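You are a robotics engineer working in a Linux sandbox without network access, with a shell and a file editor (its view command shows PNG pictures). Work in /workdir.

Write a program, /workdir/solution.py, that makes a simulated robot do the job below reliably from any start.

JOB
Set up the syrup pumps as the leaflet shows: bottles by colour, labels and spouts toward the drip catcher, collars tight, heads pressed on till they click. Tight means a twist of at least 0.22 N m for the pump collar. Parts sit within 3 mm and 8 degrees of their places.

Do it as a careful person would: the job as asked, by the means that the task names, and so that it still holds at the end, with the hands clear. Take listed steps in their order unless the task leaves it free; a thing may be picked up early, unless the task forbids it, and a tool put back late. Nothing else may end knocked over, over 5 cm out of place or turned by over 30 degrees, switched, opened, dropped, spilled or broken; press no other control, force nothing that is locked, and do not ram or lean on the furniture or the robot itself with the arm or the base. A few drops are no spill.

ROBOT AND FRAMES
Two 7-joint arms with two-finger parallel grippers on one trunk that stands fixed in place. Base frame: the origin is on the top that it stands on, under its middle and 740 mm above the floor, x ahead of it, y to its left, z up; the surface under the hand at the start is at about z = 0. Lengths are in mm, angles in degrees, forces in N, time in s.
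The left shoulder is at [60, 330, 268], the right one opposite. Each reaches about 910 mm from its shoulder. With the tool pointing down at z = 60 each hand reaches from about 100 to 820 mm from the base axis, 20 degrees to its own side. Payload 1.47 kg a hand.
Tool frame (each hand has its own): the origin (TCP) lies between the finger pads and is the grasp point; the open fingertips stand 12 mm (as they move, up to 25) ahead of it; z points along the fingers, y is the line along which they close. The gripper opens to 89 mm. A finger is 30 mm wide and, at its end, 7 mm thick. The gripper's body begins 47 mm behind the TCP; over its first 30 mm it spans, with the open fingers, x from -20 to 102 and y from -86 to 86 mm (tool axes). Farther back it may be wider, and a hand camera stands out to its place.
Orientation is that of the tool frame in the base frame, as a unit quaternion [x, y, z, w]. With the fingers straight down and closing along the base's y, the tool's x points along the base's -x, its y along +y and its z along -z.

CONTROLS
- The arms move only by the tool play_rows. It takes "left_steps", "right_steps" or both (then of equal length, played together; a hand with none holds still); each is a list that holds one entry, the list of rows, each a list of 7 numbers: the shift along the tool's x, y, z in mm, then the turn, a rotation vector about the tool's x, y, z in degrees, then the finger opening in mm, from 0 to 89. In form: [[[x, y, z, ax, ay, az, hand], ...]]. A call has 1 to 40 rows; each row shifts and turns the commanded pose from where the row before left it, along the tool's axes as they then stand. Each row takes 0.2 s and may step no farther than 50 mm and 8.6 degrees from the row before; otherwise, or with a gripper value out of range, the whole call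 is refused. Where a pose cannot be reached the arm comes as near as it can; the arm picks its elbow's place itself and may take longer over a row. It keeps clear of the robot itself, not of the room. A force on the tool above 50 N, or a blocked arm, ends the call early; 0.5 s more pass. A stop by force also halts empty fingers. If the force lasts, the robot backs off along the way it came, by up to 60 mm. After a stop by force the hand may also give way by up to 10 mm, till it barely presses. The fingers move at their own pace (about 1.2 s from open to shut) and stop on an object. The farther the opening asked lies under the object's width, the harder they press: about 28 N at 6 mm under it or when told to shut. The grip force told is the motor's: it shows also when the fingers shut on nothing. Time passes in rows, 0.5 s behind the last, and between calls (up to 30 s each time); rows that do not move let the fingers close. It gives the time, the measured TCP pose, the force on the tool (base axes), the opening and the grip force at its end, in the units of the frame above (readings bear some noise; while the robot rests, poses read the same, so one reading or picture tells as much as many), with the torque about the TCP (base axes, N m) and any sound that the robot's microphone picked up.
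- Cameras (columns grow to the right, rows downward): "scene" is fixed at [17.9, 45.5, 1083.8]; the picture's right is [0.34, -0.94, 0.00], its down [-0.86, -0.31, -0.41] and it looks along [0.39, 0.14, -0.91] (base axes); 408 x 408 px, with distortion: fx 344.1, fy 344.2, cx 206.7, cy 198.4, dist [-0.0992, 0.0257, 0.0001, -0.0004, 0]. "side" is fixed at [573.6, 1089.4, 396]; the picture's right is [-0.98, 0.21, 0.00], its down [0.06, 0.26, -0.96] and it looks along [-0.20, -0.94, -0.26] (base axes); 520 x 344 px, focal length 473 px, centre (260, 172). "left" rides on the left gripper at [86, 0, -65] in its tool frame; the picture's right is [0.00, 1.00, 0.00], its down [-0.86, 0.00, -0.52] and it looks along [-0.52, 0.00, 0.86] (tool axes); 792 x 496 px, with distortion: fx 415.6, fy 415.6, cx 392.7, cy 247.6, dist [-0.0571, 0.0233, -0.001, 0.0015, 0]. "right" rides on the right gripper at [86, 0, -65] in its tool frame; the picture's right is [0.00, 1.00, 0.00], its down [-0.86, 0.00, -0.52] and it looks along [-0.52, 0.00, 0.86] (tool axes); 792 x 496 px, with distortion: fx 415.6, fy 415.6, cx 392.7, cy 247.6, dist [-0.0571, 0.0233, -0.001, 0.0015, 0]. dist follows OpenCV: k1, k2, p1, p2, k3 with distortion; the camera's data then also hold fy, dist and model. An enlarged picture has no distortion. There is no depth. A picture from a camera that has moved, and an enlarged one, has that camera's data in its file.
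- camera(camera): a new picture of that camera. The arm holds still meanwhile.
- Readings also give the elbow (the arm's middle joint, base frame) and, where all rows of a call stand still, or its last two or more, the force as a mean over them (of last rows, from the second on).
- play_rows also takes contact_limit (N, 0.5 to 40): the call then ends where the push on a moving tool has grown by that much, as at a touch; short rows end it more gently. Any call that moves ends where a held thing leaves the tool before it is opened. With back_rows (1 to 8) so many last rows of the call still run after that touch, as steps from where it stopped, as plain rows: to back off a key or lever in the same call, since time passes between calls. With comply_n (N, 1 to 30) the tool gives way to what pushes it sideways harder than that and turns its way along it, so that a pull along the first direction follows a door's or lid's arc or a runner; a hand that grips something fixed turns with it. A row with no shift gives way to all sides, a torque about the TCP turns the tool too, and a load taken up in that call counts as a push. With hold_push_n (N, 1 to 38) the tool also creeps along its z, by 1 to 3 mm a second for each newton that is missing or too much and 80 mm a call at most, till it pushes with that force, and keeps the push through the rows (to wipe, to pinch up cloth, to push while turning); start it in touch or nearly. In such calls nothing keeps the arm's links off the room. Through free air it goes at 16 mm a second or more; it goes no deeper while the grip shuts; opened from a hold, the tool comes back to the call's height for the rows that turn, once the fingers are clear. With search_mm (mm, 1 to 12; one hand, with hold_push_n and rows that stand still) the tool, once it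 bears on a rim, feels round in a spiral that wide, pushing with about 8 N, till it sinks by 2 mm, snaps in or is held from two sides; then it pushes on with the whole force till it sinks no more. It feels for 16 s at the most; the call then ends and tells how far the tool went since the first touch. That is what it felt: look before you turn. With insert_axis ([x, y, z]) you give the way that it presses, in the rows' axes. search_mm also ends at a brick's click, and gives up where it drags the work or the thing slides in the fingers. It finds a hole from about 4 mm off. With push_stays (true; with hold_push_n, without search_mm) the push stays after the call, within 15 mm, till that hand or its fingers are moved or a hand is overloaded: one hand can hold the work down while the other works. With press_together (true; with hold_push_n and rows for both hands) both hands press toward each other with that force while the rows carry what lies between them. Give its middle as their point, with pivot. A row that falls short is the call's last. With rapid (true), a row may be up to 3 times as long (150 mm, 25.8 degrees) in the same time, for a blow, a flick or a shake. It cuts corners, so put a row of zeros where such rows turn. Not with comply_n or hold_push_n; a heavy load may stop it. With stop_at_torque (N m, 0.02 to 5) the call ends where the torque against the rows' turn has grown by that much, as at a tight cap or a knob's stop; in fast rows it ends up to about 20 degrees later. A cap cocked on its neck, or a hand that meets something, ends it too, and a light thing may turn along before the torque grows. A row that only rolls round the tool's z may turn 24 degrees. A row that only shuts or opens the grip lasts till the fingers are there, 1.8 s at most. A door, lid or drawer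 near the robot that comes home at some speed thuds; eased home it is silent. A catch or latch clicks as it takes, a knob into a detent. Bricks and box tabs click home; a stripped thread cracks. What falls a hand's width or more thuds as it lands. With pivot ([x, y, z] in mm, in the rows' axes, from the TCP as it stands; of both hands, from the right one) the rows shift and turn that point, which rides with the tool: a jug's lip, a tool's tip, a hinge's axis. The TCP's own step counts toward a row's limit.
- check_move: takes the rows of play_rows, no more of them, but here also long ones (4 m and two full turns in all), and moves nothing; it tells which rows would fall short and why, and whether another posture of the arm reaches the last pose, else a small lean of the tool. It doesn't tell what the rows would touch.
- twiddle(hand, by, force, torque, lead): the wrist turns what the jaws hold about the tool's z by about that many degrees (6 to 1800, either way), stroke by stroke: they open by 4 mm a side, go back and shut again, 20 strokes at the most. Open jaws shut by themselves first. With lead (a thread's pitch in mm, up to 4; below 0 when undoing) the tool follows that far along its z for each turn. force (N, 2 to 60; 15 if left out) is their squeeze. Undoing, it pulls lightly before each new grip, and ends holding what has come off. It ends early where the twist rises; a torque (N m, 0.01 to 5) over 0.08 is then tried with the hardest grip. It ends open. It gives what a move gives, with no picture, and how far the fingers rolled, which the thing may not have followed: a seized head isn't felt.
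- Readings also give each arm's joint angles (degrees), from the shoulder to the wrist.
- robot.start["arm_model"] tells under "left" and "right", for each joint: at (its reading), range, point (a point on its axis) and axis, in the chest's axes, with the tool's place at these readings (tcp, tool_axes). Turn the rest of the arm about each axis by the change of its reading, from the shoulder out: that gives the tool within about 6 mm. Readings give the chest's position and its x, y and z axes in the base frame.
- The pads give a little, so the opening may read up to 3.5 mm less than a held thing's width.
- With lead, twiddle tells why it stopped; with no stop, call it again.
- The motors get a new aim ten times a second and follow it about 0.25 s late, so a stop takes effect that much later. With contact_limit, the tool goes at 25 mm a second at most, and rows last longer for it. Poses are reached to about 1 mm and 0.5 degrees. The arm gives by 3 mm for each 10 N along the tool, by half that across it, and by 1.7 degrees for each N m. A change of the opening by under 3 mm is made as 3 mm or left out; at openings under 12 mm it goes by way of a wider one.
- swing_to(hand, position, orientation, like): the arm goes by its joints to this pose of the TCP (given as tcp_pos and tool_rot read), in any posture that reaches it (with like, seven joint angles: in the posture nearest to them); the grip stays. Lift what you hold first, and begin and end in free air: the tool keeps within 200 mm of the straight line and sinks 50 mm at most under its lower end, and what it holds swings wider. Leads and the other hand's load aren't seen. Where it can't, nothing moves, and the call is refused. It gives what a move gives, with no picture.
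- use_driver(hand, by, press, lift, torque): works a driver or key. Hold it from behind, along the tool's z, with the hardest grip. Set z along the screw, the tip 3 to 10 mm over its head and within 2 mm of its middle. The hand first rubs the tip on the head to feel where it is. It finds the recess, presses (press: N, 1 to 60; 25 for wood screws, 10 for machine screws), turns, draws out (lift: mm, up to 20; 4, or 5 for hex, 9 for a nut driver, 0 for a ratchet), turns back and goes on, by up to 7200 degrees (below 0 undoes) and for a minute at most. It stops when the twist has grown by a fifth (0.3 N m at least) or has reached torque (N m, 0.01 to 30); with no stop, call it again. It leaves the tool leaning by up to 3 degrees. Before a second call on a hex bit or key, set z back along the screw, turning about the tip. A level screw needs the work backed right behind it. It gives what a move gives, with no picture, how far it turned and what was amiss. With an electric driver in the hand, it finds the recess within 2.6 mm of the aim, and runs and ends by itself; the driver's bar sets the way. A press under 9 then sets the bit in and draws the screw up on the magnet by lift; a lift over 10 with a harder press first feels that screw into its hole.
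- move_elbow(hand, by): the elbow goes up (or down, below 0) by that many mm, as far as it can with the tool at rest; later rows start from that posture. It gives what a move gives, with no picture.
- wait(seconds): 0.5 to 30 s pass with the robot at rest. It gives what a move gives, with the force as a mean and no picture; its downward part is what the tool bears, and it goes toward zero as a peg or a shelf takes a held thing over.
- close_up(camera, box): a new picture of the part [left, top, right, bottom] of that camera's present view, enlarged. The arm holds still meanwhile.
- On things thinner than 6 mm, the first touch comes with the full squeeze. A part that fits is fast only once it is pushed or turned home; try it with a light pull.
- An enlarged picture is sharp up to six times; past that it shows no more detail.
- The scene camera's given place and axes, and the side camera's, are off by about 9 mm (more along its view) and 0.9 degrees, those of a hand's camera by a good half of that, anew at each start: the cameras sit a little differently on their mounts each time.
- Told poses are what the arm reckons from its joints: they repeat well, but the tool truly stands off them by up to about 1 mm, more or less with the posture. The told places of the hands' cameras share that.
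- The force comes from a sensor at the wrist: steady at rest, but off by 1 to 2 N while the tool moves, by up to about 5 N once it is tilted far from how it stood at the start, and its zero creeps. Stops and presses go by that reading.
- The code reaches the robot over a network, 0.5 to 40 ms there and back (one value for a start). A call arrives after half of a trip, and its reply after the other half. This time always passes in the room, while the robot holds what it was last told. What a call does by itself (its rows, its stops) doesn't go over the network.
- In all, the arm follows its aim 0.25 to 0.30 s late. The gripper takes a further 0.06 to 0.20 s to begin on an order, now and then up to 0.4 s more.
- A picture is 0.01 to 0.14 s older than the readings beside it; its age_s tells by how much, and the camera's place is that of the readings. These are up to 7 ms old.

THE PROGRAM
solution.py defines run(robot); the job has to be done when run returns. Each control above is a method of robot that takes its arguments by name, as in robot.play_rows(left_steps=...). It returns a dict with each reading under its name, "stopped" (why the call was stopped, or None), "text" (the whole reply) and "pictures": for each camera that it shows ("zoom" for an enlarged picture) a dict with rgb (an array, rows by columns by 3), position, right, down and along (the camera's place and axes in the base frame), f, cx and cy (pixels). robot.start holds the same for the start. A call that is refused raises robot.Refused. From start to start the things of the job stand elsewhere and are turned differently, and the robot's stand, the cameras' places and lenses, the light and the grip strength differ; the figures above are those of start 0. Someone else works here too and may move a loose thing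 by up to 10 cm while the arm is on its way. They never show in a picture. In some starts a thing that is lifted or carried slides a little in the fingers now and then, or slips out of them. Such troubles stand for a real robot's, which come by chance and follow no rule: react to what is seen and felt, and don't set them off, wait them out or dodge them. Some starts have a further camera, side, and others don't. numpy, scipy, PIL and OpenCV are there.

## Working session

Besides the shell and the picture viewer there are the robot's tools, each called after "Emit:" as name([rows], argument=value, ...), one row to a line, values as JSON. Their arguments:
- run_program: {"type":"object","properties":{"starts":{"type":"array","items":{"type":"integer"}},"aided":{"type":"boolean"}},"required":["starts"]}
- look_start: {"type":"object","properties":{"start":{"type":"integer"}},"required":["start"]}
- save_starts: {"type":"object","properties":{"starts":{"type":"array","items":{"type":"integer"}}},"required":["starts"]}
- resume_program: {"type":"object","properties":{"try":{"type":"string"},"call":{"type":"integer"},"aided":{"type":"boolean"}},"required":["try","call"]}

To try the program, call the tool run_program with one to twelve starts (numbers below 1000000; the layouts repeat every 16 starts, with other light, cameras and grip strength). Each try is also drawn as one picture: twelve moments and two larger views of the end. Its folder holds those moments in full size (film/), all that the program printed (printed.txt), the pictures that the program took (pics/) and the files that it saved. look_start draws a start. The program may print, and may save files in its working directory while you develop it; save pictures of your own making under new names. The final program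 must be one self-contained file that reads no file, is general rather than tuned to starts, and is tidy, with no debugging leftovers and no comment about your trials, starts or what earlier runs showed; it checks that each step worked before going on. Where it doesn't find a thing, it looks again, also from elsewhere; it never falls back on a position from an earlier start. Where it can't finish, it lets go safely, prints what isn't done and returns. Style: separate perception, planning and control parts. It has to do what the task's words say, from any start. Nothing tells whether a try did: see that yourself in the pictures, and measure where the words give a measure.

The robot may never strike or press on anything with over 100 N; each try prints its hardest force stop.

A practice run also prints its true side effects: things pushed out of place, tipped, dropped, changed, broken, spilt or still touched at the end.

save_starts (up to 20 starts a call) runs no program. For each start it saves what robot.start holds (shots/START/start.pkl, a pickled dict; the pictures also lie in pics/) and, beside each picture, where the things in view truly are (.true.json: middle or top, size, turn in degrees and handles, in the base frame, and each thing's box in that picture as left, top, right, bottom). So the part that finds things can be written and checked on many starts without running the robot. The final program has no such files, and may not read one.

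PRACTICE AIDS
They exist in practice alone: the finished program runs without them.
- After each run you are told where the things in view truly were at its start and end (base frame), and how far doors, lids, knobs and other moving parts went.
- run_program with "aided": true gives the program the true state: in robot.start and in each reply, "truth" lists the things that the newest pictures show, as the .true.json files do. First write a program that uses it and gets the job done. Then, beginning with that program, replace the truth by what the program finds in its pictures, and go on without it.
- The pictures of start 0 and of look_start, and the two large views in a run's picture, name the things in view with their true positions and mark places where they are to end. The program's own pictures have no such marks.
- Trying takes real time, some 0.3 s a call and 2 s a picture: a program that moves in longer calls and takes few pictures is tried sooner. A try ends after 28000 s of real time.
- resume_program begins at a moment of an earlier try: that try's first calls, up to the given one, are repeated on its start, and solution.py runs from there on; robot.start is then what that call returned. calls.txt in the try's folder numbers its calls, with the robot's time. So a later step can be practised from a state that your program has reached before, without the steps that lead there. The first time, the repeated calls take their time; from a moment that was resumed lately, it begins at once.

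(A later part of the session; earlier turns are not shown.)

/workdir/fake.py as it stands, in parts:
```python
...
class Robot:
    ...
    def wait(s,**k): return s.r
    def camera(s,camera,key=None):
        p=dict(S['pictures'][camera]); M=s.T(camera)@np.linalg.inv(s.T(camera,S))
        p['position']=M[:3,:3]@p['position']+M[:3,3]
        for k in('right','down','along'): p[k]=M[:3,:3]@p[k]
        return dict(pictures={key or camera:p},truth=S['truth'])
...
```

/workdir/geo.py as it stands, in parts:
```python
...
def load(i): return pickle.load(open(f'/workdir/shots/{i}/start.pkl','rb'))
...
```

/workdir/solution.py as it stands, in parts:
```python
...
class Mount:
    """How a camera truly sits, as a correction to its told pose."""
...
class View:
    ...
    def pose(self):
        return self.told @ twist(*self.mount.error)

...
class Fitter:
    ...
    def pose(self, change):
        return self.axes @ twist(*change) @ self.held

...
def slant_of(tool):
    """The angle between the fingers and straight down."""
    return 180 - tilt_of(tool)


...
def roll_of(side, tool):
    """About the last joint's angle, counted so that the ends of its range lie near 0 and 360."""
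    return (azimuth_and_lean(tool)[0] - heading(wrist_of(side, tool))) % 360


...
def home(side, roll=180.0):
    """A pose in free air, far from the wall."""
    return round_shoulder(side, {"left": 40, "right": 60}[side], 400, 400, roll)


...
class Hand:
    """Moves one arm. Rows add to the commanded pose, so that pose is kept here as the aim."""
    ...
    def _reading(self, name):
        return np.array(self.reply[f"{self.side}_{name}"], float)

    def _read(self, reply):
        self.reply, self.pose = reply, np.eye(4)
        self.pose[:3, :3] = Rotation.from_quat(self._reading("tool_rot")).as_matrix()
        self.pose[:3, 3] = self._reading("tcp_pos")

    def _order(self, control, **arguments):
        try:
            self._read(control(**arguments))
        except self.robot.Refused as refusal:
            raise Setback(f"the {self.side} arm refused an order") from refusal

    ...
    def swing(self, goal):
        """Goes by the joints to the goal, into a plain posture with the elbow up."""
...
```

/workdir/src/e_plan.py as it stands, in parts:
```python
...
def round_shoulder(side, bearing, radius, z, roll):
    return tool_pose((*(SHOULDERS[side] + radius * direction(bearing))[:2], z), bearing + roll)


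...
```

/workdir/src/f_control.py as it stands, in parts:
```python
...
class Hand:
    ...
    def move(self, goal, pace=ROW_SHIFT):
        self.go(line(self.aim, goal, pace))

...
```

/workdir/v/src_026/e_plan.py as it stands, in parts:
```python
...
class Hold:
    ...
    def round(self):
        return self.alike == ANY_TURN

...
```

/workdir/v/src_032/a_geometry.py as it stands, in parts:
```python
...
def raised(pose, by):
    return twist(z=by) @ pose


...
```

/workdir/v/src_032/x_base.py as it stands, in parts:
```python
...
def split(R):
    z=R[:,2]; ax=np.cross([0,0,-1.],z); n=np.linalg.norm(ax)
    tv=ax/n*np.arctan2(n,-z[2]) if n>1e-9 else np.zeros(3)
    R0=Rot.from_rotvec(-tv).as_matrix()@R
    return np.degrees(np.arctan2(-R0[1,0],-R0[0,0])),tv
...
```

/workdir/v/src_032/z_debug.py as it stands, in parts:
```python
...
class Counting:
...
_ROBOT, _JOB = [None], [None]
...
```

```bash
cd /workdir; sed -n 1,285p src/d_survey.py
```

```text
def line_with_ends(half):
    """The outline of a lone straight edge; an edge that runs on beyond its ends matches it badly."""
    ends = [samples(between((side * (half + 10), 0, 0), (side * (half + 100), 0, 0), 6), (1, 0, 0), 0)
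            for side in (-1, 1)]
    return np.vstack([samples(between((-half, 0, 0), (half, 0, 0), 6), (0, 1, 0), 0), *ends])


def turns(*angles):
    return tuple(twist(about_z=angle) for angle in angles)


@dataclass(frozen=True)
class Sought:
    """How a kind of thing is searched for on the chart and then confirmed in the views."""
    shape: Shape
    level: float
    step: float                     # of the chart
    yaws: tuple                     # tried on the chart
    spread: tuple                   # tried in the views
    share: float                    # of its edge samples that must show there
    guesses: tuple = turns(0)       # poses that the chart cannot tell apart
    outline: np.ndarray = None      # if not that of the shape's top

    def candidates(self, views, foot, most):
        outline = top_outline(self.shape, self.level) if self.outline is None else self.outline
        poses = Chart(views, self.step).search(outline, foot + self.level, self.yaws, most)
        return [raised(pose, foot) for pose in poses]


SOUGHT = {
    "leaflet": Sought(LEAFLET, 5.0, 4.0, range(0, 180, 2), (25, 6, 0, 0, 0, 1.5), 0.8, turns(0, 180),
                      line_with_ends(210)),
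    "jar": Sought(JAR, 0.0, 4.0, (0,), (10, 10, 0, 0, 0, 0), 0.56, outline=samples(spokes(40) * 50, spokes(40), 0)),
    "caddy": Sought(CADDY, CADDY_TOP, 4.0, range(0, 360, 3), (6, 6, 0, 0, 0, 3), 0.55),
    "rack": Sought(RACK, RACK_TOP, 4.0, range(0, 180, 3), (6, 5, 0, 0, 0, 3), 0.55),
    "bottle": Sought(BOTTLE, NECK_Z - 1, 1.5, (0,), (2, 2, 0, 0, 0, 17), 0.5, turns(0, 30, 60)),
    "catcher": Sought(CATCHER, CATCHER_TOP, 2.5, range(0, 180, 3), (4.2, 3, 0, 0, 0, 2.5), 0.55),
    "head": Sought(HEAD, 25.0, 2.0, range(0, 360, 10), (3, 3, 0, 0, 0, 8), 0.5),
    "collar": Sought(COLLAR, 19.4, 1.5, (0,), (2, 2, 0, 0, 0, 0), 0.55),
    "spring": Sought(SPRING, 21.0, 1.5, (0,), (2, 2, 0, 0, 0, 0), 0.5),
}


def best_views(views, thing, others, most):
    """The views that show the thing best: much of it, and from near by."""
    points = mapped(thing.pose, thing.shape.points[::max(1, len(thing.shape.points) // 40)])
    points = points[points[:, 2] >= np.median(points[:, 2])]
    worth = np.array([view.sees(points, others).mean() ** 2 / length(view.eye - thing.middle) for view in views])
    return [views[index] for index in np.argsort(-worth)[:most] if worth[index] > 0]


def slots_astray(catcher, views, others):
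    """By how many slots the catcher's row of slots in the views is shifted against its pose."""
    shifts = np.arange(-3, 4)
    xs = SLOTS_X[0] + np.arange(shifts[0], len(SLOTS_X) + shifts[-1]) * SLOT_PITCH
    points, votes = mapped(catcher.pose, lattice(xs, (-8, 8, -17.6, 17.6), [CATCHER_TOP + 0.5])), np.zeros(len(xs))
    for view in views:
        seen = view.sees(points, others).reshape(-1, 4).all(1)
        tones = np.log(read_pixels(view.rgb, view.project(points)).mean(1) + 4).reshape(-1, 4)
        darker = tones[:, 2:].min(1) - tones[:, :2].max(1)
        if seen.any() and (usual := np.median(darker[seen])) > 0.1:
            votes += seen * (np.clip(darker / usual, 0, 1) - 0.4)
    return shifts[np.argmax(np.convolve(votes, np.ones(len(SLOTS_X)), "valid") - 0.1 * np.abs(shifts))]


def locate(thing, views, spread, others):
    """The thing's match near its pose; the spread counts along level axes."""
    match = fit(thing, views, spread, others=others, axes=thing.pose if thing.standing else twist(*thing.middle))
    if thing.name == "catcher" and (astray := slots_astray(thing.at(match.pose), views, others)):
        return fit(thing.at(match.pose @ twist(x=astray * SLOT_PITCH)), views, np.minimum(spread, 1), others=others)
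    return match


def confirm(thing, views, spread, others, guesses=turns(0)):
    """The thing's best match near its pose, in the views that show it best."""
    near = best_views(views, thing, others, 4)
    return max((locate(thing.at(thing.pose @ guess), near, spread, others) for guess in guesses),
               key=lambda match: match.share)


def overlaps(thing, others):
    """Whether the thing would stand in the room that another takes up."""
    points = mapped(thing.pose, (thing.shape.points + thing.shape.middle) / 2)
    return any(other.distance(points).min() < 0 for other in others
               if length(other.middle - thing.middle) < other.shape.radius + thing.shape.radius)


def find(name, count, views, others, foot=0.0):
    """Up to so many things of a kind that stand on the foot's level, clear of the others; the clearest first."""
    sought, good, tried = SOUGHT[name], [], 0
    for pose in sought.candidates(views, foot, 24):
        thing = Thing(name, sought.shape, pose)
        if not overlaps(thing, others):
            match, tried = confirm(thing, views, sought.spread, others, sought.guesses), tried + 1
            if match.good(sought.share) and not overlaps(thing.at(match.pose), others):
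                good.append(match)
        if tried >= count + 2 and len(good) >= count:
            break
    NOTE(name, tried, good)
    found = []
    for match in sorted(good, key=lambda match: -match.share):
        if len(found) < count and not overlaps(thing := Thing(name, sought.shape, match.pose), found):
            found.append(thing)
    return found


def bodies_in(rack, views, others):
    """The bodies that hang in the rack."""
    hung = [Thing("body", BODY, rack.pose @ twist(x, 0, RACK_TOP - FLANGE_Z)) for x in RACK_X]
    matches = [confirm(body, views, (3, 3, 0, 0, 0, 0), [rack, *others]) for body in hung]
    NOTE("bodies", [round(match.share, 2) for match in matches])
    return [Thing("body", BODY, match.pose) for match in matches if match.good()]


# By how much a part is tipped and rolled when it rests on a level, and when it leans on something.
RESTING = {"catcher": [(0, 0)], "bottle": [(0, 0), (90, 0)], "body": [(84.6, 0)],
           "collar": [(0, 0), (90, 0), (180, 0)], "spring": [(0, 0), (90, 0)],
           "head": [(0, 0), (78.7, 12), (78.7, 168), (180, 0)]}
LEANING = {"catcher": [(8, 0), (22, 90)], "bottle": [(20, 0), (72, 0), (108, 0)],
           "body": [(0, 0), (58, 0), (73, 0), (97, 0), (110, 0)],
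           "collar": [(28, 0), (65, 0), (115, 0), (152, 0)], "spring": [],
           "head": [(165, 90), (165, 270), *((78.7, 90 + side * by) for side in (-1, 1) for by in (90, 104, 118, 135))]}
# The share of its edge samples from which on a part is taken to be recognised.
TELLING = {"catcher": 0.58, "bottle": 0.57, "body": 0.63, "collar": 0.58, "spring": 0.56, "head": 0.47}
LENIENCE = 0.13     # less will do where something is known to lie


def rough_poses(name, feet, views, others):
    """Poses, each with its attitude, in which a part with its middle over one of the feet may show in the views.

    Feet on the table are lifted onto whatever stands there.
    """
    shape, centre, guesses = PARTS[name], feet.mean(0), []
    ground = Ground([] if centre[2] > 1 else others, centre)
    maps = [EdgeMap(view, centre, [other for other in others if other.name in ("collar", "spring", "head")])
            for view in views]
    for attitude in RESTING[name] + LEANING[name]:
        tries, rest = [], resting(shape, *attitude)
        for yaw in spaced(0, 360, np.degrees(5 / shape.radius))[1:]:
            thing = Thing(name, shape, upright(*centre, yaw) @ rest)
            shifts = feet - centre + np.outer(ground.lifts(thing, feet - centre), UP)
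            scores, count = map(sum, zip(*(edges.scores(thing, shifts) for edges in maps)))
            tries.append((scores.max() / (count + 20), attitude, twist(*shifts[scores.argmax()]) @ thing.pose))
        guesses += sorted(tries, key=lambda found: -found[0])[:3]
    return [guess[1:] for guess in sorted(guesses, key=lambda found: -found[0])[:10]]


def recognise(name, feet, views, others):
    """The best match of a part that lies in any way over the feet. The odder the pose, the less its share counts."""
    shape, matches = PARTS[name], [Match(np.eye(4), 0.0, 0)]
    for attitude, pose in rough_poses(name, feet, views, others):
        thing, rise = Thing(name, shape, pose), 3.0 * (pose[2, 3] > resting(shape, *attitude)[2, 3] + 0.5)
        for spread, doubt in (((3, 3, rise, 0, 0, 230 / shape.radius), 0.05 * (attitude in LEANING[name])),
                              ((1.5, 1.5, 2.5 + rise, 9, 9, 3), 0.06)):
            thing = thing.at(fit(thing, views, spread, others=others, axes=twist(*thing.middle)).pose)
            if not doubt or min(other.distance(thing.points).min() for other in others) < 6:
                match = loose_match(thing, views, others)
                matches.append(replace(match, share=match.share - doubt - 25 / max(match.count, 1)))
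    return max(matches, key=lambda match: match.share)


def overturned(collar, view, others):
    """Whether the view shows that a collar's narrow and wide holes are the other way round than its pose has them."""
    own, other = (loose_match(Thing("holes", COLLAR_HOLES, collar.pose @ turn), [view], others)
                  for turn in (np.eye(4), END_OVER_END))
    NOTE("holes", own, other)
    return other.good(max(own.share + 0.3, 0.5))


HUES = {"red": 0.0, "orange": 30.0, "green": 130.0}


def colours_on(views, pose, patch, normal, others):
    """For each view that shows a flat patch, given in the pose's frame: its colours, and how large it shows."""
    points, normal = mapped(pose, patch), pose[:3, :3] @ normal
    for view in views:
        sight = view.eye - points.mean(0)
        if (facing := unit(sight) @ normal) > 0.15 and view.sees(points, others).mean() > 0.9:
            yield read_pixels(view.rgb, view.project(points)) + 4.0, facing * 400 / length(sight)


def hue_of(views, pose, patch, normal, others):
    """The patch's hue, or None where no view shows it."""
    tints = [size * (colours / colours.sum(1, keepdims=True)).mean(0) @ np.exp(2j * np.pi * np.arange(3) / 3)
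             for colours, size in colours_on(views, pose, patch, normal, others)]
    return float(np.angle(sum(tints), deg=True)) if tints else None


def name_hues(hues, names):
    """Deals out the colours' names to the hues, each at most once."""
    return min(itertools.permutations(names, len(hues)),
               key=lambda order: sum(wrapped(hue - HUES[name]) ** 2 for hue, name in zip(hues, order)))


TAGS = [lattice(x + spaced(-24, 24, 4), [-2.6], (20, 24, 28)) for x in POCKETS_X]
LABEL_PATCHES = np.array([lattice((-14, -12, 12, 14), [-25.2], (72, 76, 80, 84)),     # paper beside the label's dot
                          lattice((-3, -1, 1, 3), [-25.2], (74, 76, 78, 80)),         # the dot
                          lattice((-12, -4, 4, 12), [-25.2], (94, 96, 98, 100))])     # the bottle above the label
FACES = (0, 90, 180, 270)


def pocket_colours(caddy, views, others):
    """The colours of the pockets' tags, or None where the views leave them open."""
    hues = [hue_of(views, caddy.pose, tag, (0, -1, 0), others) for tag in TAGS]
    NOTE("tags", hues)
    return None if None in hues else name_hues(hues, HUES)


def hue_of_bottle(bottle, views):
    """The hue of the side that lies uppermost."""
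    if bottle.standing:
        return hue_of(views, bottle.pose, spokes(16) * 19 + UP * SHOULDER_Z, UP, []) or 0.0
    up = bottle.pose[2, :3]
    return hue_of(views, bottle.pose, lattice([0], spaced(-16, 16, 4), (95, 99)) + 25.2 * up, up, []) or 0.0


def shows_label(pose, views, others):
    """Whether the -y side of a bottle at this pose bears the label; None where no view shows that side."""
    shown = list(colours_on(views, pose, LABEL_PATCHES.reshape(-1, 3), (0, -1, 0), others))
    if not shown or max(size for _, size in shown) < 0.2:
        return None
    pale = np.log([np.median(colours.min(1).reshape(3, -1), axis=1) for colours, _ in shown])
    NOTE("label", yaw_of(pose), np.average(pale[:, 0] - pale[:, 1:].max(1), weights=[size ** 2 for _, size in shown]))
    return bool(np.average(pale[:, 0] - pale[:, 1:].max(1), weights=[size ** 2 for _, size in shown]) > 0.4)


def narrow_label(bottle, views, others):
    """Strikes out the sides that the views show bare. Once one side is left, it becomes the bottle's -y side."""
    shown = {turn: shows_label(bottle.pose @ twist(about_z=turn), views, others) for turn in bottle.label_turns}
    left = [turn for turn in shown if shown[turn]] or [turn for turn in shown if shown[turn] is None] or FACES
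    if len(left) == 1:
        bottle.pose, left = bottle.pose @ twist(about_z=left[0]), [0]
    bottle.label_turns = tuple(left)


# =============================================================================
# Perception: what stands where on the table
# =============================================================================

SHOULDERS = {"left": np.array([60.0, 330.0, 268.0]), "right": np.array([60.0, -330.0, 268.0])}
TRUNK = [Thing("post", POST, np.eye(4)), Thing("mast", MAST, twist(-5, 0, 105, about_y=-13))]
ROBOT = [*TRUNK, *(Thing("arm", ARM_FOOT, upright(*shoulder[:2])) for shoulder in SHOULDERS.values())]

SEATS_Z = {"bottle": POCKET_FLOOR, "body": POCKET_FLOOR + NECK_Z - FLANGE_Z, "collar": 125.0, "spring": 144.6,
           "head": 170.0}
UNFASTENED = {"collar": 9.0, "head": 6.0}       # how much higher these rest till they are screwed or pressed down
SLOTS = [("catcher", 1), *itertools.product(SEATS_Z, (1, 0, 2))]


def seat(name, pocket):
    """A part's place in the caddy's frame."""
    if name == "catcher":
        return upright(0, TRAY_Y, TRAY_FLOOR)
    return upright(POCKETS_X[pocket], POCKET_Y, SEATS_Z[name])


def feet_around(points):
    """The points over which the middle of a part may be if it shows, perhaps only in part, as this patch."""
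    reach = min(length(points - points.mean(0), axis=1).max() + 8, 46)
    feet = lattice(*[spaced(-reach, reach, 2)] * 2, [0])
    return points.mean(0) + feet[length(feet, axis=1) < reach]


def pieces(points):
    """A patch, and if it is too long for one part, also its halves."""
    along = (points - points.mean(0)) @ np.linalg.eigh(np.cov(points.T, ddof=0))[1][:, -1]
    return [points] + ([points[along < 0], points[along >= 0]] if np.ptp(along) > 150 else [])


class Bench:
    """What is known to be on the table. Placed parts are kept by their slot, a name and a pocket."""

    def __init__(self):
        self.caddy, self.loose, self.fixtures, self.placed = None, [], [], {}
        self.colours = None     # of the pockets
        self.first_views, self.first_things = [], []
        self.doubted = []       # finds that the next search passes over

    def things(self, *without):
        """All that takes up room, but for these."""
        known = [self.caddy, *self.placed.values(), *self.loose, *self.fixtures]
        return [thing for thing in known if thing is not None and thing not in without]
```

```bash
cd /workdir; python3 - <<'EOF'
import glob,os,json,numpy as np
calls=[l.split() for l in open('runs/035_start85/calls.txt')]
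calls=[c for c in calls if c and c[0].isdigit()]
pic=[c for c in calls if c[3] in('camera','close_up')]
fs=sorted([f for f in glob.glob('runs/035_start85/pics/*.json') if not os.path.basename(f).startswith('000')],key=lambda f:int(os.path.basename(f).split('_')[0]))
print(len(pic),len(fs))
m={int(c[0]):f for c,f in zip(pic,fs)}
last=None
for c in calls:
    n=int(c[0])
    if 668<=n<=700 or 755<=n<=790:
        s=''
        if n in m:
            j=json.load(open(m[n])); s=os.path.basename(m[n])+str(np.round(j['position']))
        print(n,c[1],c[3],s,end='; ')
EOF
grep -h "sight head" runs/034_start*/log.txt | sed -E 's/.*sight head//' | cut -c1-60 | awk '{print $1,$2,$3}' | sort | uniq -c | sort -k2 | awk '{printf "%s ", $2 $3} END {print ""}' | cut -c1-1500; cat src/z_debug.py | head -60
```

```text
448 448
668 1532.4 close_up 718_zoom.json[184. -27. 176.]; 669 1533.5 play_rows ; 670 1536.9 play_rows ; 671 1538.8 play_rows ; 672 1540.1 play_rows ; 673 1540.2 close_up 723_zoom.json[195. -90. 178.]; 674 1540.9 check_move ; 675 1541.1 check_move ; 676 1541.2 check_move ; 677 1541.3 check_move ; 678 1541.8 check_move ; 679 1542.4 check_move ; 680 1543.2 check_move ; 681 1543.8 check_move ; 682 1544.3 check_move ; 683 1552.8 play_rows ; 684 1556.4 play_rows ; 685 1557.1 check_move ; 686 1565.6 play_rows ; 687 1568.0 play_rows ; 688 1570.3 play_rows ; 689 1571.8 play_rows ; 690 1572.7 play_rows ; 691 1574.5 play_rows ; 692 1579.6 play_rows ; 693 1579.8 check_move ; 694 1586.4 play_rows ; 695 1588.0 swing_to ; 696 1588.1 check_move ; 697 1592.4 play_rows ; 698 1592.4 camera 749_left.json[469. 359. 407.]; 699 1592.5 check_move ; 700 1595.6 play_rows ; 755 1674.9 check_move ; 756 1678.6 play_rows ; 757 1678.7 close_up 809_zoom.json[344. -57. 243.]; 758 1708.7 check_move ; 759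 1708.8 check_move ; 760 1713.2 play_rows ; 761 1713.2 close_up 814_zoom.json[183. -27. 176.]; 762 1714.3 play_rows ; 763 1717.7 play_rows ; 764 1719.1 play_rows ; 765 1720.4 play_rows ; 766 1720.5 close_up 819_zoom.json[196. -90. 179.]; 767 1721.4 check_move ; 768 1721.6 check_move ; 769 1721.7 check_move ; 770 1721.8 check_move ; 771 1722.5 check_move ; 772 1723.4 check_move ; 773 1724.5 check_move ; 774 1725.3 check_move ; 775 1726.0 check_move ; 776 1727.1 check_move ; 777 1732.3 play_rows ; 778 1732.3 check_move ; 779 1735.7 play_rows ; 780 1738.0 play_rows ; 781 1739.2 play_rows ; 782 1740.2 play_rows ; 783 1742.0 play_rows ; 784 1745.5 play_rows ; 785 1745.7 check_move ; 786 1753.0 play_rows ; 787 1754.7 swing_to ; 788 1754.8 check_move ; 789 1759.1 play_rows ; 790 1759.2 camera 844_left.json[470. 358. 406.]; [[124.11 [[124.84 [[153.39 [[172.56 [[191.69 [[192.38 [[202.39 [[239.83 [[26.38 [[30.49 [[80.26 [[101.76-32.78 [[215.89-5.78 [[228.64-39.46 [[241.9-67.63 [[266.7-68.87 [[266.95257.3 [[267.02257.27 [[267.15-35.34 [[267.37257.18 [[269.39262.55 [[269.66263.49 [[270.12263.19 [[271.5824.36 [[272.3423.79 [[272.57-67.92 [[274.81-51.56 [[276.4839.06 [[283.76-63.79 [[288.9927.56 [[312.51-1.25 [[313.7187.06 [[313.81186.32 [[314.39186.84 [[321.85203.95 [[322.62204.11 [[323.01204.73 [[325.81199.62 [[326.91201. [[327.74200.59 [[337.3426.94 [[338.17427.42 [[338.61428.63 [[351.73282.96 [[352.03283.9 [[352.84283.6 [[358.38250.98 [[359.1251.98 [[359.48251.56 [[360.61116.04 [[361.37117.01 [[361.5116.22 [[375.484.42 [[379.45222.67 [[380.3222.53 [[381.07222.98 [[384.02103.72 [[384.57356.13 [[384.6356.3 [[384.79103.19 [[385.37103.64 [[385.41356.58 [[392.95157.45 [[393.17157.14 [[393.42158.19 [[399.5156.83 [[400.45157.5 [[400.94157.07 [[407.91-31.02 [[427.77152.64 [[427.9152.32 [[428.76152.53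 [[429.05205.45 [[429.18204.9 [[429.19205.39 [[429.26205.56 [[429.76205.28 [[432.36285.79 [[433.19285.58 [[433.7287.38 [[433.85107.66 [[434.58304.51 [[435.01304.6 [[435.27304.44 [[449.23158.42 [[449.26158.14 [[450.12158.75 [[463.39111. [[464.71111.23 [[464.74111.88 [[471.14110.71 [[472.07113.01 [[473.42112.31 [[477.583.6 [[478.483.14 [[479.4383.85 [[500.05159.48 [[500.72159.81 [[501.39159.5 [[513.21214.06 [[513.25214.11 [[513.9214.05 


import pickle, time, traceback, copy
np.set_printoptions(precision=2, suppress=True, linewidth=200)
_log = open('log.txt', 'w', buffering=1)
def SAY(*a): print(*a, file=_log)
class Counting:
    "numbers the calls as calls.txt does"
    def __init__(s, robot, n=0): s._r, s.n, s.truth = robot, n, {}
    def __getattr__(s, name):
        a = getattr(s._r, name)
        if name in ('start', 'Refused'): return a
        def call(**kw):
            s.n += 1
            r = a(**kw); s.last = r
            return r
        return call
def LOG(hand, rows, options):
    r = hand.reply
    extra = {k: v for k, v in r.items() if not k.startswith(('left_', 'right_', 'chest', 'text', 'pictures', 'truth', 'time_s', 'left joints', 'right joints', 'stopped in', 'stops so')) and v is not None}
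    if 'stopped' in extra: extra['stopped'] = extra['stopped'].split('; the commanded')[0].replace('the force on the tool ', '').replace('stopped in ', '').replace(' (left hand)', '').replace('changed by as much as was asked', 'touch')
    SAY(f" #{hand.robot.n} {r['time_s']:.0f}s {hand.side[0]} {len(rows)}r {options or ''} at {hand.pose[:3,3]} F{hand.force} T{hand._reading('ft_torque')} op {hand.opening}/{r[hand.side+'_gripper_force']} J{[round(a) for a in r[hand.side+'_joint angles']]} {extra or ''}")
def CHECKED(hand, reply, poses):
    if 'every row is in reach' not in reply['text']:
        import re; m = re.search(r'row (\d+)', reply['text'])
        NOTE('cannot', len(poses), poses[min(int(m[1]), len(poses)) - 1][:3, 3].round() if m else '', reply['text'][:400].replace('\n', ' '))
def KEEP(hand, picture):
    tool = camera_pose(picture) @ inverse(hand.camera)
    p = {k: v for k, v in picture.items() if k != 'rgb'}
    p.update(truth=hand.robot.last.get('truth'), reading=hand.pose, load=_JOB[0].load and (_JOB[0].load.name, _JOB[0].load.pose.copy()))
    p.update(png=cv2.imencode('.png', picture['rgb'])[1], hand=hand.side, tool=tool, mount=hand.mount.error.copy(), opening=hand.opening)
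    pickle.dump(p, open(f'v{hand.robot.n:03d}.pkl', 'wb'))
def _txt(a):
    if isinstance(a, Match): return f'[{a.pose[:3,3]} yaw {yaw_of(a.pose):.2f} tilt {tilt_of(a.pose):.1f} share {a.share:.2f} n {a.count}]'
    if isinstance(a, Thing): return f'<{a.name}{a.colour} {a.pose[:3,3].round(0)} {yaw_of(a.pose):.0f}' + ('>' if a.standing else f' tilt {tilt_of(a.pose):.0f} ax {heading(a.pose[:3,2]):.0f}>')
    if isinstance(a, float): return f'{a:.2f}'
    if isinstance(a, (list, tuple)): return '(' + ' '.join(map(_txt, a)) + ')'
    return str(a)
_ROBOT, _JOB = [None], [None]
def NOTE(*a): SAY(f'  v{_ROBOT[0].n}', *map(_txt, a))
def TRUE(name, near=None):
    T = [(t['centre'], t['yaw'], t['tilt'], t['foot_top_z']) for t in _ROBOT[0].last.get('truth', []) if name in t['name']]
    return T if near is None else sorted(T, key=lambda t: length(np.array(t[0][:2]) - near[:2]))[:1]
SHAPES = dict(caddy=CADDY, catcher=CATCHER, bottle=BOTTLE, body=BODY, collar=COLLAR, spring=SPRING, head=HEAD, rack=RACK, wall=WALL, leaflet=LEAFLET, jar=JAR)
KEEP_VIEWS = False
_HOLDS = [*HOLDS.values(), *FALLEN_HOLDS.values(), *sum(SHIFTING_HOLDS.values(), [])]
def _plain(o, memo):
    if isinstance(o, Shape):
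        for k, v in SHAPES.items():
            if o is v: return ('@shape', k)
        o.__dict__.pop('skin', None)
    if isinstance(o, Counting): return ('@robot',)
    if isinstance(o, Hold): return ('@hold', _HOLDS.index(o))
    if isinstance(o, View): return ('@view', {**_plain(o.__dict__, memo), 'tones': 0, 'jpg': cv2.imencode('.jpg', o.rgb, [1, 97])[1] if KEEP_VIEWS else None})
    if isinstance(o, collections.deque): return ('@deque',)
    if isinstance(o, (list, tuple)): return type(o)(_plain(x, memo) for x in o)
    if isinstance(o, dict): return {k: _plain(v, memo) for k, v in o.items() if k not in ('pictures', 'truth', 'text', 'rgb')}
    if globals().get(type(o).__name__) is type(o) and hasattr(o, '__dict__'):
        if id(o) in memo: return ('@ref', id(o))
        memo.add(id(o)); return ('@obj', type(o).__name__, _plain(o.__dict__, memo), id(o))
```

```bash
cd /workdir; cat > x/t40.py <<'EOF'
def run(robot):
    global _ROBOT
    robot = Counting(robot); _ROBOT[0] = robot
    robot.last = robot.start
    r = robot.camera(camera="left")
    st = dict(robot.wait(seconds=0.5)); st['pictures'] = r['pictures']
    class R: pass
    hand = Hand.__new__(Hand)
    hand.robot, hand.side, hand.mount = robot, "left", Mount()
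    hand._read(st); hand.aim, hand.asked = hand.pose, 20.0; hand.trail = collections.deque()
    def show(w): print(w, hand.pose[:3, 3], 'slant', slant_of(hand.pose), 'roll', roll_of('left', hand.pose), hand._reading('joint angles'), hand._reading('elbow'), hand.opening, hand.contorted)
    show('start')
    goal = home('left', np.clip(roll_of('left', hand.aim), 60, 300))
    try:
        hand.swing(goal); show('swung')
    except Setback as s:
        print('refused', s.__cause__)
    hand._order(robot.move_elbow, hand='left', by=200); show('elbow'); print(hand.reply['text'][:300])
    try:
        hand.swing(goal); show('swung')
    except Setback as s:
        print('refused', s.__cause__)
EOF
sed -n 60,99p src/z_debug.py | cut -c1-200; cat build.py; python3 build.py dev x/t40.py; tail -5 solution.py
```

```text
        memo.add(id(o)); return ('@obj', type(o).__name__, _plain(o.__dict__, memo), id(o))
    return o
def _rich(o, memo):
    tag = o[0] if isinstance(o, tuple) and len(o) and isinstance(o[0], str) else ''
    if tag == '@shape': return SHAPES[o[1]]
    if tag == '@robot': return _ROBOT[0]
    if tag == '@hold': return _HOLDS[o[1]]
    if tag == '@view':
        x = object.__new__(View); x.__dict__.update(_rich(o[1], memo)); del x.__dict__['tones']
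        x.rgb = np.zeros((496, 792, 3), np.uint8) if x.jpg is None else cv2.imdecode(x.jpg, 1); return x
    if tag == '@deque': return collections.deque(maxlen=200)
    if tag == '@ref': return memo[o[1]]
    if tag == '@obj':
        x = memo[o[3]] = object.__new__(globals()[o[1]]); x.__dict__.update(_rich(o[2], memo)); return x
    if isinstance(o, (list, tuple)): return type(o)(_rich(x, memo) for x in o)
    if isinstance(o, dict): return {k: _rich(v, memo) for k, v in o.items()}
    return o
def CHECKPOINT(job, *extra):
    n = _ROBOT[0].n
    pickle.dump(_plain(dict(n=n, job=job, extra=extra), set()), open(f'state{n:03d}.pkl', 'wb'))
    SAY('  == checkpoint', n)
def begin(robot):
    _ROBOT[0] = robot = Counting(robot); robot.last = robot.start
    if STATE is None: return Job(robot), None
    st = _rich(pickle.loads(STATE), {}); robot.n = st['n']; job = st['job']
    for h in (job.hand, job.idle): h.lens['rgb'] = np.zeros((496, 792, 3), np.uint8)
    for k, v in Job(robot).__dict__.items() if 'left' in robot.start.get('pictures', {}) and 'right' in robot.start.get('pictures', {}) else (): job.__dict__.setdefault(k, v)
    return job, st['extra']
def script(job, extra):
    if extra is None: job.make_room()
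    job.work(extra is not None)
    job.travel(home(job.hand.side))
def run(robot):
    job, extra = begin(robot); _JOB[0] = job
    try:
        script(job, extra)
        NOTE('END', job.steps_left()[:2], len(job.steps_left()))
    except Exception:
        SAY(traceback.format_exc()); raise
def HELD(plan): return f't{azimuth_and_lean(plan.held)[0]:.0f} l{slant_of(plan.held):.0f} {plan.held[:3,3].round()}' + ('' if plan.part.standing else f' pick s{slant_of(plan.grasp):.0f} r{roll_of(plan
"build.py [dev main.py [state.pkl]] : concatenates src into solution.py; without arguments the debug hooks are stripped"
import sys,glob,re,base64
parts=[open(f).read().rstrip('\n')+'\n' for f in sorted(glob.glob('/workdir/src/[a-h]_*.py'))]
text=''.join(parts)
if len(sys.argv)>1:
    text+=open('/workdir/src/z_debug.py').read()
    st=[a for a in sys.argv[2:] if a.endswith('.pkl')]
    text+='\nSTATE=%r\n'%(open(st[0],'rb').read() if st else None)
    text+=''.join(open(a).read() for a in sys.argv[2:] if a.endswith('.py'))
else:
    text=''.join(l for l in text.splitlines(True) if not re.match(r'\s*(LOG|KEEP|NOTE|CHECKPOINT|CHECKED)\(',l))
open('/workdir/solution.py','w').write(text)
compile(text,'solution.py','exec'); print(len(text.splitlines()),'lines')
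2805 lines
    hand._order(robot.move_elbow, hand='left', by=200); show('elbow'); print(hand.reply['text'][:300])
    try:
        hand.swing(goal); show('swung')
    except Setback as s:
        print('refused', s.__cause__)
```

Emit:
resume_program(try="035_start85", call=684)

```text
start 85: the program ran to its end; ended at 1558 s after 5 calls; force stops 0; side effects: syrup head1 is still touched; picture: runs/036_start85/film.png
truly, at the start (base frame, mm): syrup caddy middle [394.0, 207.0, 17.0], turned -138.0 degrees; drip catcher middle [295.0, -147.0, 9.0], turned 41.0 degrees; syrup bottle middle [593.0, 452.0, 64.0], turned 49.0 degrees; pump body middle [716.0, 374.0, 99.0], turned -127.0 degrees; pump spring middle [266.0, 321.0, 12.0], turned -26.0 degrees; syrup bottle middle [559.0, 532.0, 64.0], turned 62.0 degrees; pump body middle [677.0, 322.0, 99.0], turned -127.0 degrees; pump spring middle [521.0, 133.0, 12.0], turned -51.0 degrees; syrup bottle middle [446.0, 448.0, 64.0], turned -93.0 degrees; pump body middle [639.0, 270.0, 99.0], turned -127.0 degrees; pump spring middle [257.0, 59.0, 12.0], turned 178.0 degrees; pump collar middle [155.0, 251.0, 10.0], turned 133.0 degrees; pump collar middle [182.0, 139.0, 10.0], turned -21.0 degrees; pump collar middle [22.0, 101.0, 10.0], turned -103.0 degrees; pump head middle [387.0, -5.0, 14.0], turned 80.0 degrees; pump head middle [240.0, -37.0, 14.0], turned -174.0 degrees
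truly, at the end (base frame, mm): syrup caddy middle [394.0, 207.0, 17.0], turned -138.0 degrees; drip catcher middle [368.0, 235.0, 17.0], turned 42.0 degrees; syrup bottle middle [479.0, 240.0, 74.0], turned -137.0 degrees; pump body middle [351.0, 126.0, 108.0], turned -167.0 degrees; pump spring middle [352.0, 126.0, 157.0], turned -59.0 degrees; syrup bottle middle [415.0, 183.0, 74.0], turned -139.0 degrees; pump body middle [479.0, 240.0, 108.0], turned -144.0 degrees; pump spring middle [414.0, 183.0, 157.0], turned -57.0 degrees; syrup bottle middle [352.0, 126.0, 74.0], turned -137.0 degrees; pump body middle [415.0, 183.0, 108.0], turned -144.0 degrees; pump spring middle [479.0, 239.0, 157.0], turned -143.0 degrees; pump collar middle [352.0, 126.0, 135.0], turned 104.0 degrees; pump collar middle [415.0, 183.0, 135.0], turned 10.0 degrees; pump collar middle [479.0, 240.0, 135.0], turned 86.0 degrees; pump head middle [355.0, 603.0, 372.0], turned 27.0 degrees; pump head middle [402.0, 198.0, 184.0], turned -140.0 degrees
start [366.9 586.3 401.2] slant 0.0 roll 165.09202750470007 [ 107.2   15.5 -153.   102.5    7.    91.4  -21.5] [ 73. 291. 563.] 24.1 True
refused it found no way there; nothing moved
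elbow [366.9 586.3 401.2] slant 0.0 roll 165.09202750470007 [ 107.2   15.5 -153.   102.5    7.    91.4  -21.5] [ 73. 291. 563.] 24.1 True
time_s: 1558.4
left_tcp_pos: [366.9, 586.3, 401.2]
left_tool_rot: [0.976, 0.216, 0.0, 0.0]
left_ft_force: [0.5, 0.5, -0.4]
left_ft_torque: [-0.09, 0.07, 0.0]
left_opening: 24.1
left_gripper_force: 24.0
left_joint angles: [107.2, 15.5, -153.0, 102.5, 7.0, 91.4, -21.5]
left_elbow: [73.0, 291.0, 563.0]
refused it found no way there; nothing moved
```

```bash
cd /workdir; python3 - <<'EOF'
s=open('x/t40.py').read()
s=s[:s.index("    goal = home(")]+'''    hand.asked = 15.0
    for radius, half in ((440, 0), (480, 0), (480, 1)):
        goal = round_shoulder('left', 40, radius, 400, 165)
        hand.move(goal); show(f'moved {radius}')
        try:
            hand.swing(goal); show('swung'); break
        except Setback as s:
            print('refused', s.__cause__)
'''
open('x/t40.py','w').write(s)
EOF
python3 build.py dev x/t40.py
```

```text
2803 lines
```

Emit:
resume_program(try="035_start85", call=684)

```text
start 85: the program ran to its end; ended at 1561 s after 8 calls; force stops 0; side effects: syrup head1 is still touched; picture: runs/037_start85/film.png
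truly, at the start (base frame, mm): syrup caddy middle [394.0, 207.0, 17.0], turned -138.0 degrees; drip catcher middle [295.0, -147.0, 9.0], turned 41.0 degrees; syrup bottle middle [593.0, 452.0, 64.0], turned 49.0 degrees; pump body middle [716.0, 374.0, 99.0], turned -127.0 degrees; pump spring middle [266.0, 321.0, 12.0], turned -26.0 degrees; syrup bottle middle [559.0, 532.0, 64.0], turned 62.0 degrees; pump body middle [677.0, 322.0, 99.0], turned -127.0 degrees; pump spring middle [521.0, 133.0, 12.0], turned -51.0 degrees; syrup bottle middle [446.0, 448.0, 64.0], turned -93.0 degrees; pump body middle [639.0, 270.0, 99.0], turned -127.0 degrees; pump spring middle [257.0, 59.0, 12.0], turned 178.0 degrees; pump collar middle [155.0, 251.0, 10.0], turned 133.0 degrees; pump collar middle [182.0, 139.0, 10.0], turned -21.0 degrees; pump collar middle [22.0, 101.0, 10.0], turned -103.0 degrees; pump head middle [387.0, -5.0, 14.0], turned 80.0 degrees; pump head middle [240.0, -37.0, 14.0], turned -174.0 degrees
truly, at the end (base frame, mm): syrup caddy middle [394.0, 207.0, 17.0], turned -138.0 degrees; drip catcher middle [368.0, 235.0, 17.0], turned 42.0 degrees; syrup bottle middle [479.0, 240.0, 74.0], turned -137.0 degrees; pump body middle [351.0, 126.0, 108.0], turned -167.0 degrees; pump spring middle [352.0, 126.0, 157.0], turned -59.0 degrees; syrup bottle middle [415.0, 183.0, 74.0], turned -139.0 degrees; pump body middle [479.0, 240.0, 108.0], turned -144.0 degrees; pump spring middle [414.0, 183.0, 157.0], turned -57.0 degrees; syrup bottle middle [352.0, 126.0, 74.0], turned -137.0 degrees; pump body middle [415.0, 183.0, 108.0], turned -144.0 degrees; pump spring middle [479.0, 239.0, 157.0], turned -143.0 degrees; pump collar middle [352.0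, 126.0, 135.0], turned 104.0 degrees; pump collar middle [415.0, 183.0, 135.0], turned 10.0 degrees; pump collar middle [479.0, 240.0, 135.0], turned 86.0 degrees; pump head middle [415.0, 654.0, 371.0], turned 27.0 degrees; pump head middle [402.0, 198.0, 184.0], turned -140.0 degrees
start [366.9 586.3 401.2] slant 0.0 roll 165.09202750470007 [ 107.2   15.5 -153.   102.5    7.    91.4  -21.5] [ 73. 291. 563.] 24.1 True
moved 440 [397.1 613.1 399.7] slant 0.1620133341824328 roll 165.2973895783322 [ 106.     7.  -148.9   95.2    3.5   90.7  -17.7] [ 88.9 331.  564. ] 24.1 True
refused it found no way there; nothing moved
moved 480 [427.7 639.1 399.1] slant 0.1620133341824328 roll 165.26747701965377 [ 106.4   -2.6 -145.2   86.2   -1.6   91.6  -13.5] [105.1 376.  558.9] 24.1 True
refused it found no way there; nothing moved
moved 480 [427.5 638.4 400.5] slant 0.11463554930583086 roll 165.00768244219572 [ 106.4   -2.6 -145.1   86.    -1.6   91.8  -13.8] [105.1 376.  558.9] 24.1 True
refused it found no way there; nothing moved
```

```bash
cd /workdir; python3 - <<'EOF'
s=open('x/t40.py').read()
s=s[:s.index("    hand.asked = 15.0")]+'''    hand.asked = 15.0
    def sw(goal, like):
        try:
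            hand._order(robot.swing_to, hand='left', position=goal[:3, 3].tolist(), orientation=Rotation.from_matrix(goal[:3, :3]).as_quat().tolist(), like=like)
            hand.aim = hand.pose; show(f'swung {like}'); return True
        except Setback as s:
            print('refused', like, s.__cause__)
    goal = home('left', 165)
    sw(goal, [-40., -15, 0, 100, 0, 90, -15])
    sw(goal, [40., 0, -80, 100, 0, 90, -15])
    sw(goal, [0., 0, -40, 100, 0, 90, -15])
    sw(goal, [-40., -15, 0, 100, 0, 90, -15])
    sw(raised(goal, 60), [-40., -15, 0, 100, 0, 90, -15])
    sw(home('left', 230), [-40., -15, 0, 100, 0, 90, 50])
    print(robot.start.get('arm_model', {}).get('left'))
'''
open('x/t40.py','w').write(s)
EOF
python3 build.py dev x/t40.py; grep -h -B1 "'swing': 1" runs/03[34]_start*/log.txt | grep -o "J\[.*\]" | paste - - | head -40
```

```text
2810 lines
J[74, -67, -48, 96, -56, 125, -69]	J[-38, -14, -2, 103, 0, 91, -120]
J[74, 24, -130, 102, 18, 94, -137]	J[-39, -14, -1, 103, 0, 91, -120]
J[-57, -14, 14, 103, 4, 91, 96]	J[-42, -14, 1, 103, 0, 91, 99]
J[75, 23, -130, 102, 18, 94, -137]	J[-37, -14, -2, 103, 0, 90, -120]
J[75, 24, -130, 102, 18, 94, -137]	J[-38, -14, -2, 103, 0, 91, -120]
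J[-39, -13, -1, 103, 0, 91, 100]	J[-39, -13, -1, 103, 0, 91, 100]
J[-150, 27, 128, 102, -21, 95, -68]	J[-39, -14, -1, 103, 0, 91, -87]
J[-71, -16, 25, 103, 7, 91, 114]	J[-41, -14, 1, 103, 0, 90, 120]
J[55, 37, -124, 101, 31, 101, 73]	J[-41, -14, 1, 103, 0, 91, 102]
J[-34, -13, -5, 103, -1, 91, 100]	J[-41, -13, 1, 103, 0, 91, 99]
J[76, 23, -131, 102, 17, 94, -136]	J[-38, -13, -2, 103, -1, 91, -119]
J[55, -47, -56, 100, -39, 107, 138]	J[-42, -13, 1, 103, 0, 91, 102]
J[-35, -13, -4, 102, -1, 91, 100]	J[-41, -13, 1, 103, 0, 91, 99]
J[-89, -18, 39, 102, 11, 92, 109]	J[-41, -14, 1, 103, 0, 91, 120]
J[76, 23, -131, 102, 18, 94, 73]	J[-39, -14, -1, 103, 0, 90, 89]
J[-58, -14, 15, 103, 3, 91, 96]	J[-42, -14, 2, 103, 0, 91, 99]
J[-55, -14, 12, 102, 3, 91, 97]	J[-43, -14, 3, 103, 1, 91, 99]
J[-151, 26, 129, 102, -20, 95, 139]	J[-42, -14, 2, 103, 0, 91, 120]
J[-100, -22, 46, 102, 16, 93, 105]	J[-41, -14, 1, 103, 0, 91, 120]
J[-36, -13, -3, 103, -1, 90, 100]	J[-41, -14, 1, 103, 0, 91, 99]
J[-40, -13, 0, 102, 0, 91, -111]	J[-40, -13, 0, 103, 0, 91, -111]
J[13, -20, -42, 103, -13, 92, -29]	J[-40, -14, 0, 103, 0, 90, -41]
J[-42, -14, 2, 103, 0, 90, 99]	J[-42, -14, 1, 103, 0, 91, 99]
J[-133, 39, 124, 100, -32, 102, -90]	J[-38, -13, -1, 103, 0, 91, -120]
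J[24, -23, -49, 102, -17, 94, -47]	J[-38, -14, -2, 103, 0, 90, -63]
J[-47, -14, 6, 103, 2, 91, 98]	J[-42, -14, 2, 103, 1, 91, 98]
J[-152, 25, 129, 102, -19, 94, -28]	J[-40, -14, 0, 103, 0, 91, -46]
J[-108, -26, 50, 102, 20, 94, 101]	J[-41, -13, 1, 103, 0, 91, 120]
J[-75, -16, 28, 103, 8, 91, -13]	J[-39, -13, -1, 103, 0, 91, -6]
J[-42, -14, 2, 103, 0, 91, 99]	J[-42, -14, 2, 103, 0, 91, 99]
J[107, 15, -153, 102, 7, 91, -127]	J[-38, -14, -2, 103, 0, 91, -120]
J[100, -86, -27, 93, -75, 152, -175]	J[-39, -14, -1, 103, 0, 91, 120]
J[-103, -23, 48, 102, 17, 94, -57]	J[-40, -14, 0, 103, 0, 91, -42]
J[-120, -34, 55, 102, 27, 98, 94]	J[-42, -13, 2, 103, 0, 91, 120]
J[-142, 32, 125, 101, -26, 98, -96]	J[-39, -13, -1, 103, 0, 91, -120]
J[-152, 26, 129, 102, -20, 95, 19]	J[-41, -13, 1, 103, 0, 91, 0]
J[-36, -13, -4, 103, -1, 91, 100]	J[-39, -13, -1, 103, 0, 91, 99]
J[-41, -14, 1, 103, 0, 91, 99]	J[-41, -14, 1, 103, 0, 91, 99]
J[-110, 62, 130, 97, -52, 120, -50]	J[-39, -14, 0, 103, 0, 91, -98]
J[-52, -13, 10, 102, 2, 91, 97]	J[-42, -13, 2, 103, 0, 91, 99]
```

Emit:
resume_program(try="035_start85", call=684)

```text
start 85: the program ran to its end; ended at 1558 s after 8 calls; force stops 0; side effects: syrup head1 is still touched; picture: runs/038_start85/film.png
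truly, at the start (base frame, mm): syrup caddy middle [394.0, 207.0, 17.0], turned -138.0 degrees; drip catcher middle [295.0, -147.0, 9.0], turned 41.0 degrees; syrup bottle middle [593.0, 452.0, 64.0], turned 49.0 degrees; pump body middle [716.0, 374.0, 99.0], turned -127.0 degrees; pump spring middle [266.0, 321.0, 12.0], turned -26.0 degrees; syrup bottle middle [559.0, 532.0, 64.0], turned 62.0 degrees; pump body middle [677.0, 322.0, 99.0], turned -127.0 degrees; pump spring middle [521.0, 133.0, 12.0], turned -51.0 degrees; syrup bottle middle [446.0, 448.0, 64.0], turned -93.0 degrees; pump body middle [639.0, 270.0, 99.0], turned -127.0 degrees; pump spring middle [257.0, 59.0, 12.0], turned 178.0 degrees; pump collar middle [155.0, 251.0, 10.0], turned 133.0 degrees; pump collar middle [182.0, 139.0, 10.0], turned -21.0 degrees; pump collar middle [22.0, 101.0, 10.0], turned -103.0 degrees; pump head middle [387.0, -5.0, 14.0], turned 80.0 degrees; pump head middle [240.0, -37.0, 14.0], turned -174.0 degrees
truly, at the end (base frame, mm): syrup caddy middle [394.0, 207.0, 17.0], turned -138.0 degrees; drip catcher middle [368.0, 235.0, 17.0], turned 42.0 degrees; syrup bottle middle [479.0, 240.0, 74.0], turned -137.0 degrees; pump body middle [351.0, 126.0, 108.0], turned -167.0 degrees; pump spring middle [352.0, 126.0, 157.0], turned -59.0 degrees; syrup bottle middle [415.0, 183.0, 74.0], turned -139.0 degrees; pump body middle [479.0, 240.0, 108.0], turned -144.0 degrees; pump spring middle [414.0, 183.0, 157.0], turned -57.0 degrees; syrup bottle middle [352.0, 126.0, 74.0], turned -137.0 degrees; pump body middle [415.0, 183.0, 108.0], turned -144.0 degrees; pump spring middle [479.0, 239.0, 157.0], turned -143.0 degrees; pump collar middle [352.0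, 126.0, 135.0], turned 104.0 degrees; pump collar middle [415.0, 183.0, 135.0], turned 10.0 degrees; pump collar middle [479.0, 240.0, 135.0], turned 86.0 degrees; pump head middle [355.0, 603.0, 372.0], turned 27.0 degrees; pump head middle [402.0, 198.0, 184.0], turned -140.0 degrees
start [366.9 586.3 401.2] slant 0.0 roll 165.09202750470007 [ 107.2   15.5 -153.   102.5    7.    91.4  -21.5] [ 73. 291. 563.] 24.1 True
refused [-40.0, -15, 0, 100, 0, 90, -15] it found no way there; nothing moved
refused [40.0, 0, -80, 100, 0, 90, -15] it found no way there; nothing moved
refused [0.0, 0, -40, 100, 0, 90, -15] it found no way there; nothing moved
refused [-40.0, -15, 0, 100, 0, 90, -15] it found no way there; nothing moved
refused [-40.0, -15, 0, 100, 0, 90, -15] it found no way there; nothing moved
refused [-40.0, -15, 0, 100, 0, 90, 50] it found no way there; nothing moved
{'at': [-50.47, -9.65, 29.36, 117.93, 5.0, 70.55, 156.91], 'range': [[-175.0, 175.0], [-116.0, 118.0], [-175.0, 175.0], [-3.0, 181.0], [-175.0, 175.0], [-95.0, 178.0], [-175.0, 175.0]], 'point': [[60.0, 330.0, 0.0], [60.0, 330.0, 0.0], [28.7, 292.1, 288.9], [77.3, 310.5, 296.6], [400.6, 441.3, 255.4], [400.6, 441.3, 255.4], [470.5, 471.1, 158.4]], 'axis': [[0.0, 0.0, -1.0], [-0.7713, 0.6364, 0.0], [0.1067, 0.1293, -0.9859], [-0.3646, 0.9275, 0.0822], [-0.8673, -0.3704, 0.3327], [-0.3927, 0.9197, 0.0001], [-0.0002, -0.0002, 1.0]], 'slides': [False, False, False, False, False, False, False], 'tcp': [470.6, 471.1, 8.6], 'tool_axes': [[-1.0, -0.0005, -0.0002], [-0.0005, 1.0, 0.0002], [0.0002, 0.0002, -1.0]]}
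```

```bash
cd /workdir; grep -h "'swing': 1" runs/0[23]*_start*/log.txt | grep -o "op [0-9.]*/[0-9.]*" | awk -F'[ /]' '$3>4' | sort | uniq -c | head -20; grep -c "refused an order" runs/0[23]*_start*/log.txt | grep -v ":0"; cat x/t32.py; cat x/ed.py | head -30
```

```text
      1 op 31.2/27.8
      1 op 36.9/22.8

LAYOUT_AT = [(282,254),(425,92),(220,241),(444,183),(366,233),(395,207),(383,278),(379,199),(359,340),(287,169),(377,131),(360,251),(412,175),(472,135),(416,182),(457,172)]
def layout_of(job):
    return int(np.argmin(length(np.array(LAYOUT_AT) - job.bench.caddy.pose[:2, 3], axis=1)))
def arm_drops(job, drops):
    "drops: {number of placed parts: row}"
    travel = job.travel
    def dropping(goal):
        n = len(job.bench.placed)
        if job.load is None or n not in drops or job.hand.side != 'left' or not job.plan.part.standing:
            return travel(goal)
        hand = job.hand
        poses = next((p for p in itertools.islice(routes(hand.side, hand.aim, goal, hand.asked, job.obstacles(), job.load), 5) if hand.can_follow(p)), None)
        if poses is None: return travel(goal)
        k = int(drops.pop(n) * min(len(poses), 20))
        poses = (poses + [poses[-1]] * 3)[:k + 3]
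        rows = hand._rows(poses, hand.aim)
        for row in rows[k:]: row[6] = job.plan.hold.width + 14
        hand._play(rows); hand.aim = poses[-1]; hand.asked = rows[-1][6]
        NOTE('DROPPED', job.load.name, k, poses[k][:3, 3])
        raise Setback('injected drop')
    job.travel = dropping
def truth_note(job):
    NOTE('truth', [(t['name'], t['centre'], t['yaw'], t['tilt']) for t in _ROBOT[0].last.get('truth', [])])
def script(job, extra):
    if extra is None:
        job.make_room(); job.first_survey()
    k = layout_of(job); rng = np.random.default_rng(100 * SALT + k)
    drops = {first + int(rng.integers(3)): rng.random() for first, p in zip((1, 4, 7, 10, 13), ODDS) if rng.random() < p}
    if rng.random() < 0.0: drops[0] = rng.random()
    if k in QUIET or extra is not None: drops = {}
    NOTE('layout', k, sorted(drops.items()))
    plain = CHECKPOINT
    def checkpoint(job, *extra):
        t = job.__dict__.pop('travel', None); plain(job, *extra); job.travel = t
    globals()['CHECKPOINT'] = checkpoint
    arm_drops(job, drops)
    job.work(True)
    job.travel(home(job.hand.side))
SALT, ODDS, QUIET = 3, (0.0, 0.15, 0.7, 0.7, 1.0), ()
MOST_EFFORTS = 8
def sub(f,a,b,n=1):
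    f='/workdir/src/'+f; s=open(f).read(); assert s.count(a)>=1,(f,a); open(f,'w').write(s.replace(a,b) if n==0 else s.replace(a,b,n))
def between(f,a,b,new):
    f='/workdir/src/'+f; s=open(f).read(); i=s.index(a); j=s.index(b,i) if b else len(s); open(f,'w').write(s[:i]+new+s[j:])
A,B,C,D,S,P,F,G,H,Z='a_geometry.py b_models.py c_vision.py d_chart.py d_survey.py e_plan.py f_control.py g_job.py h_steps.py z_debug.py'.split()
```

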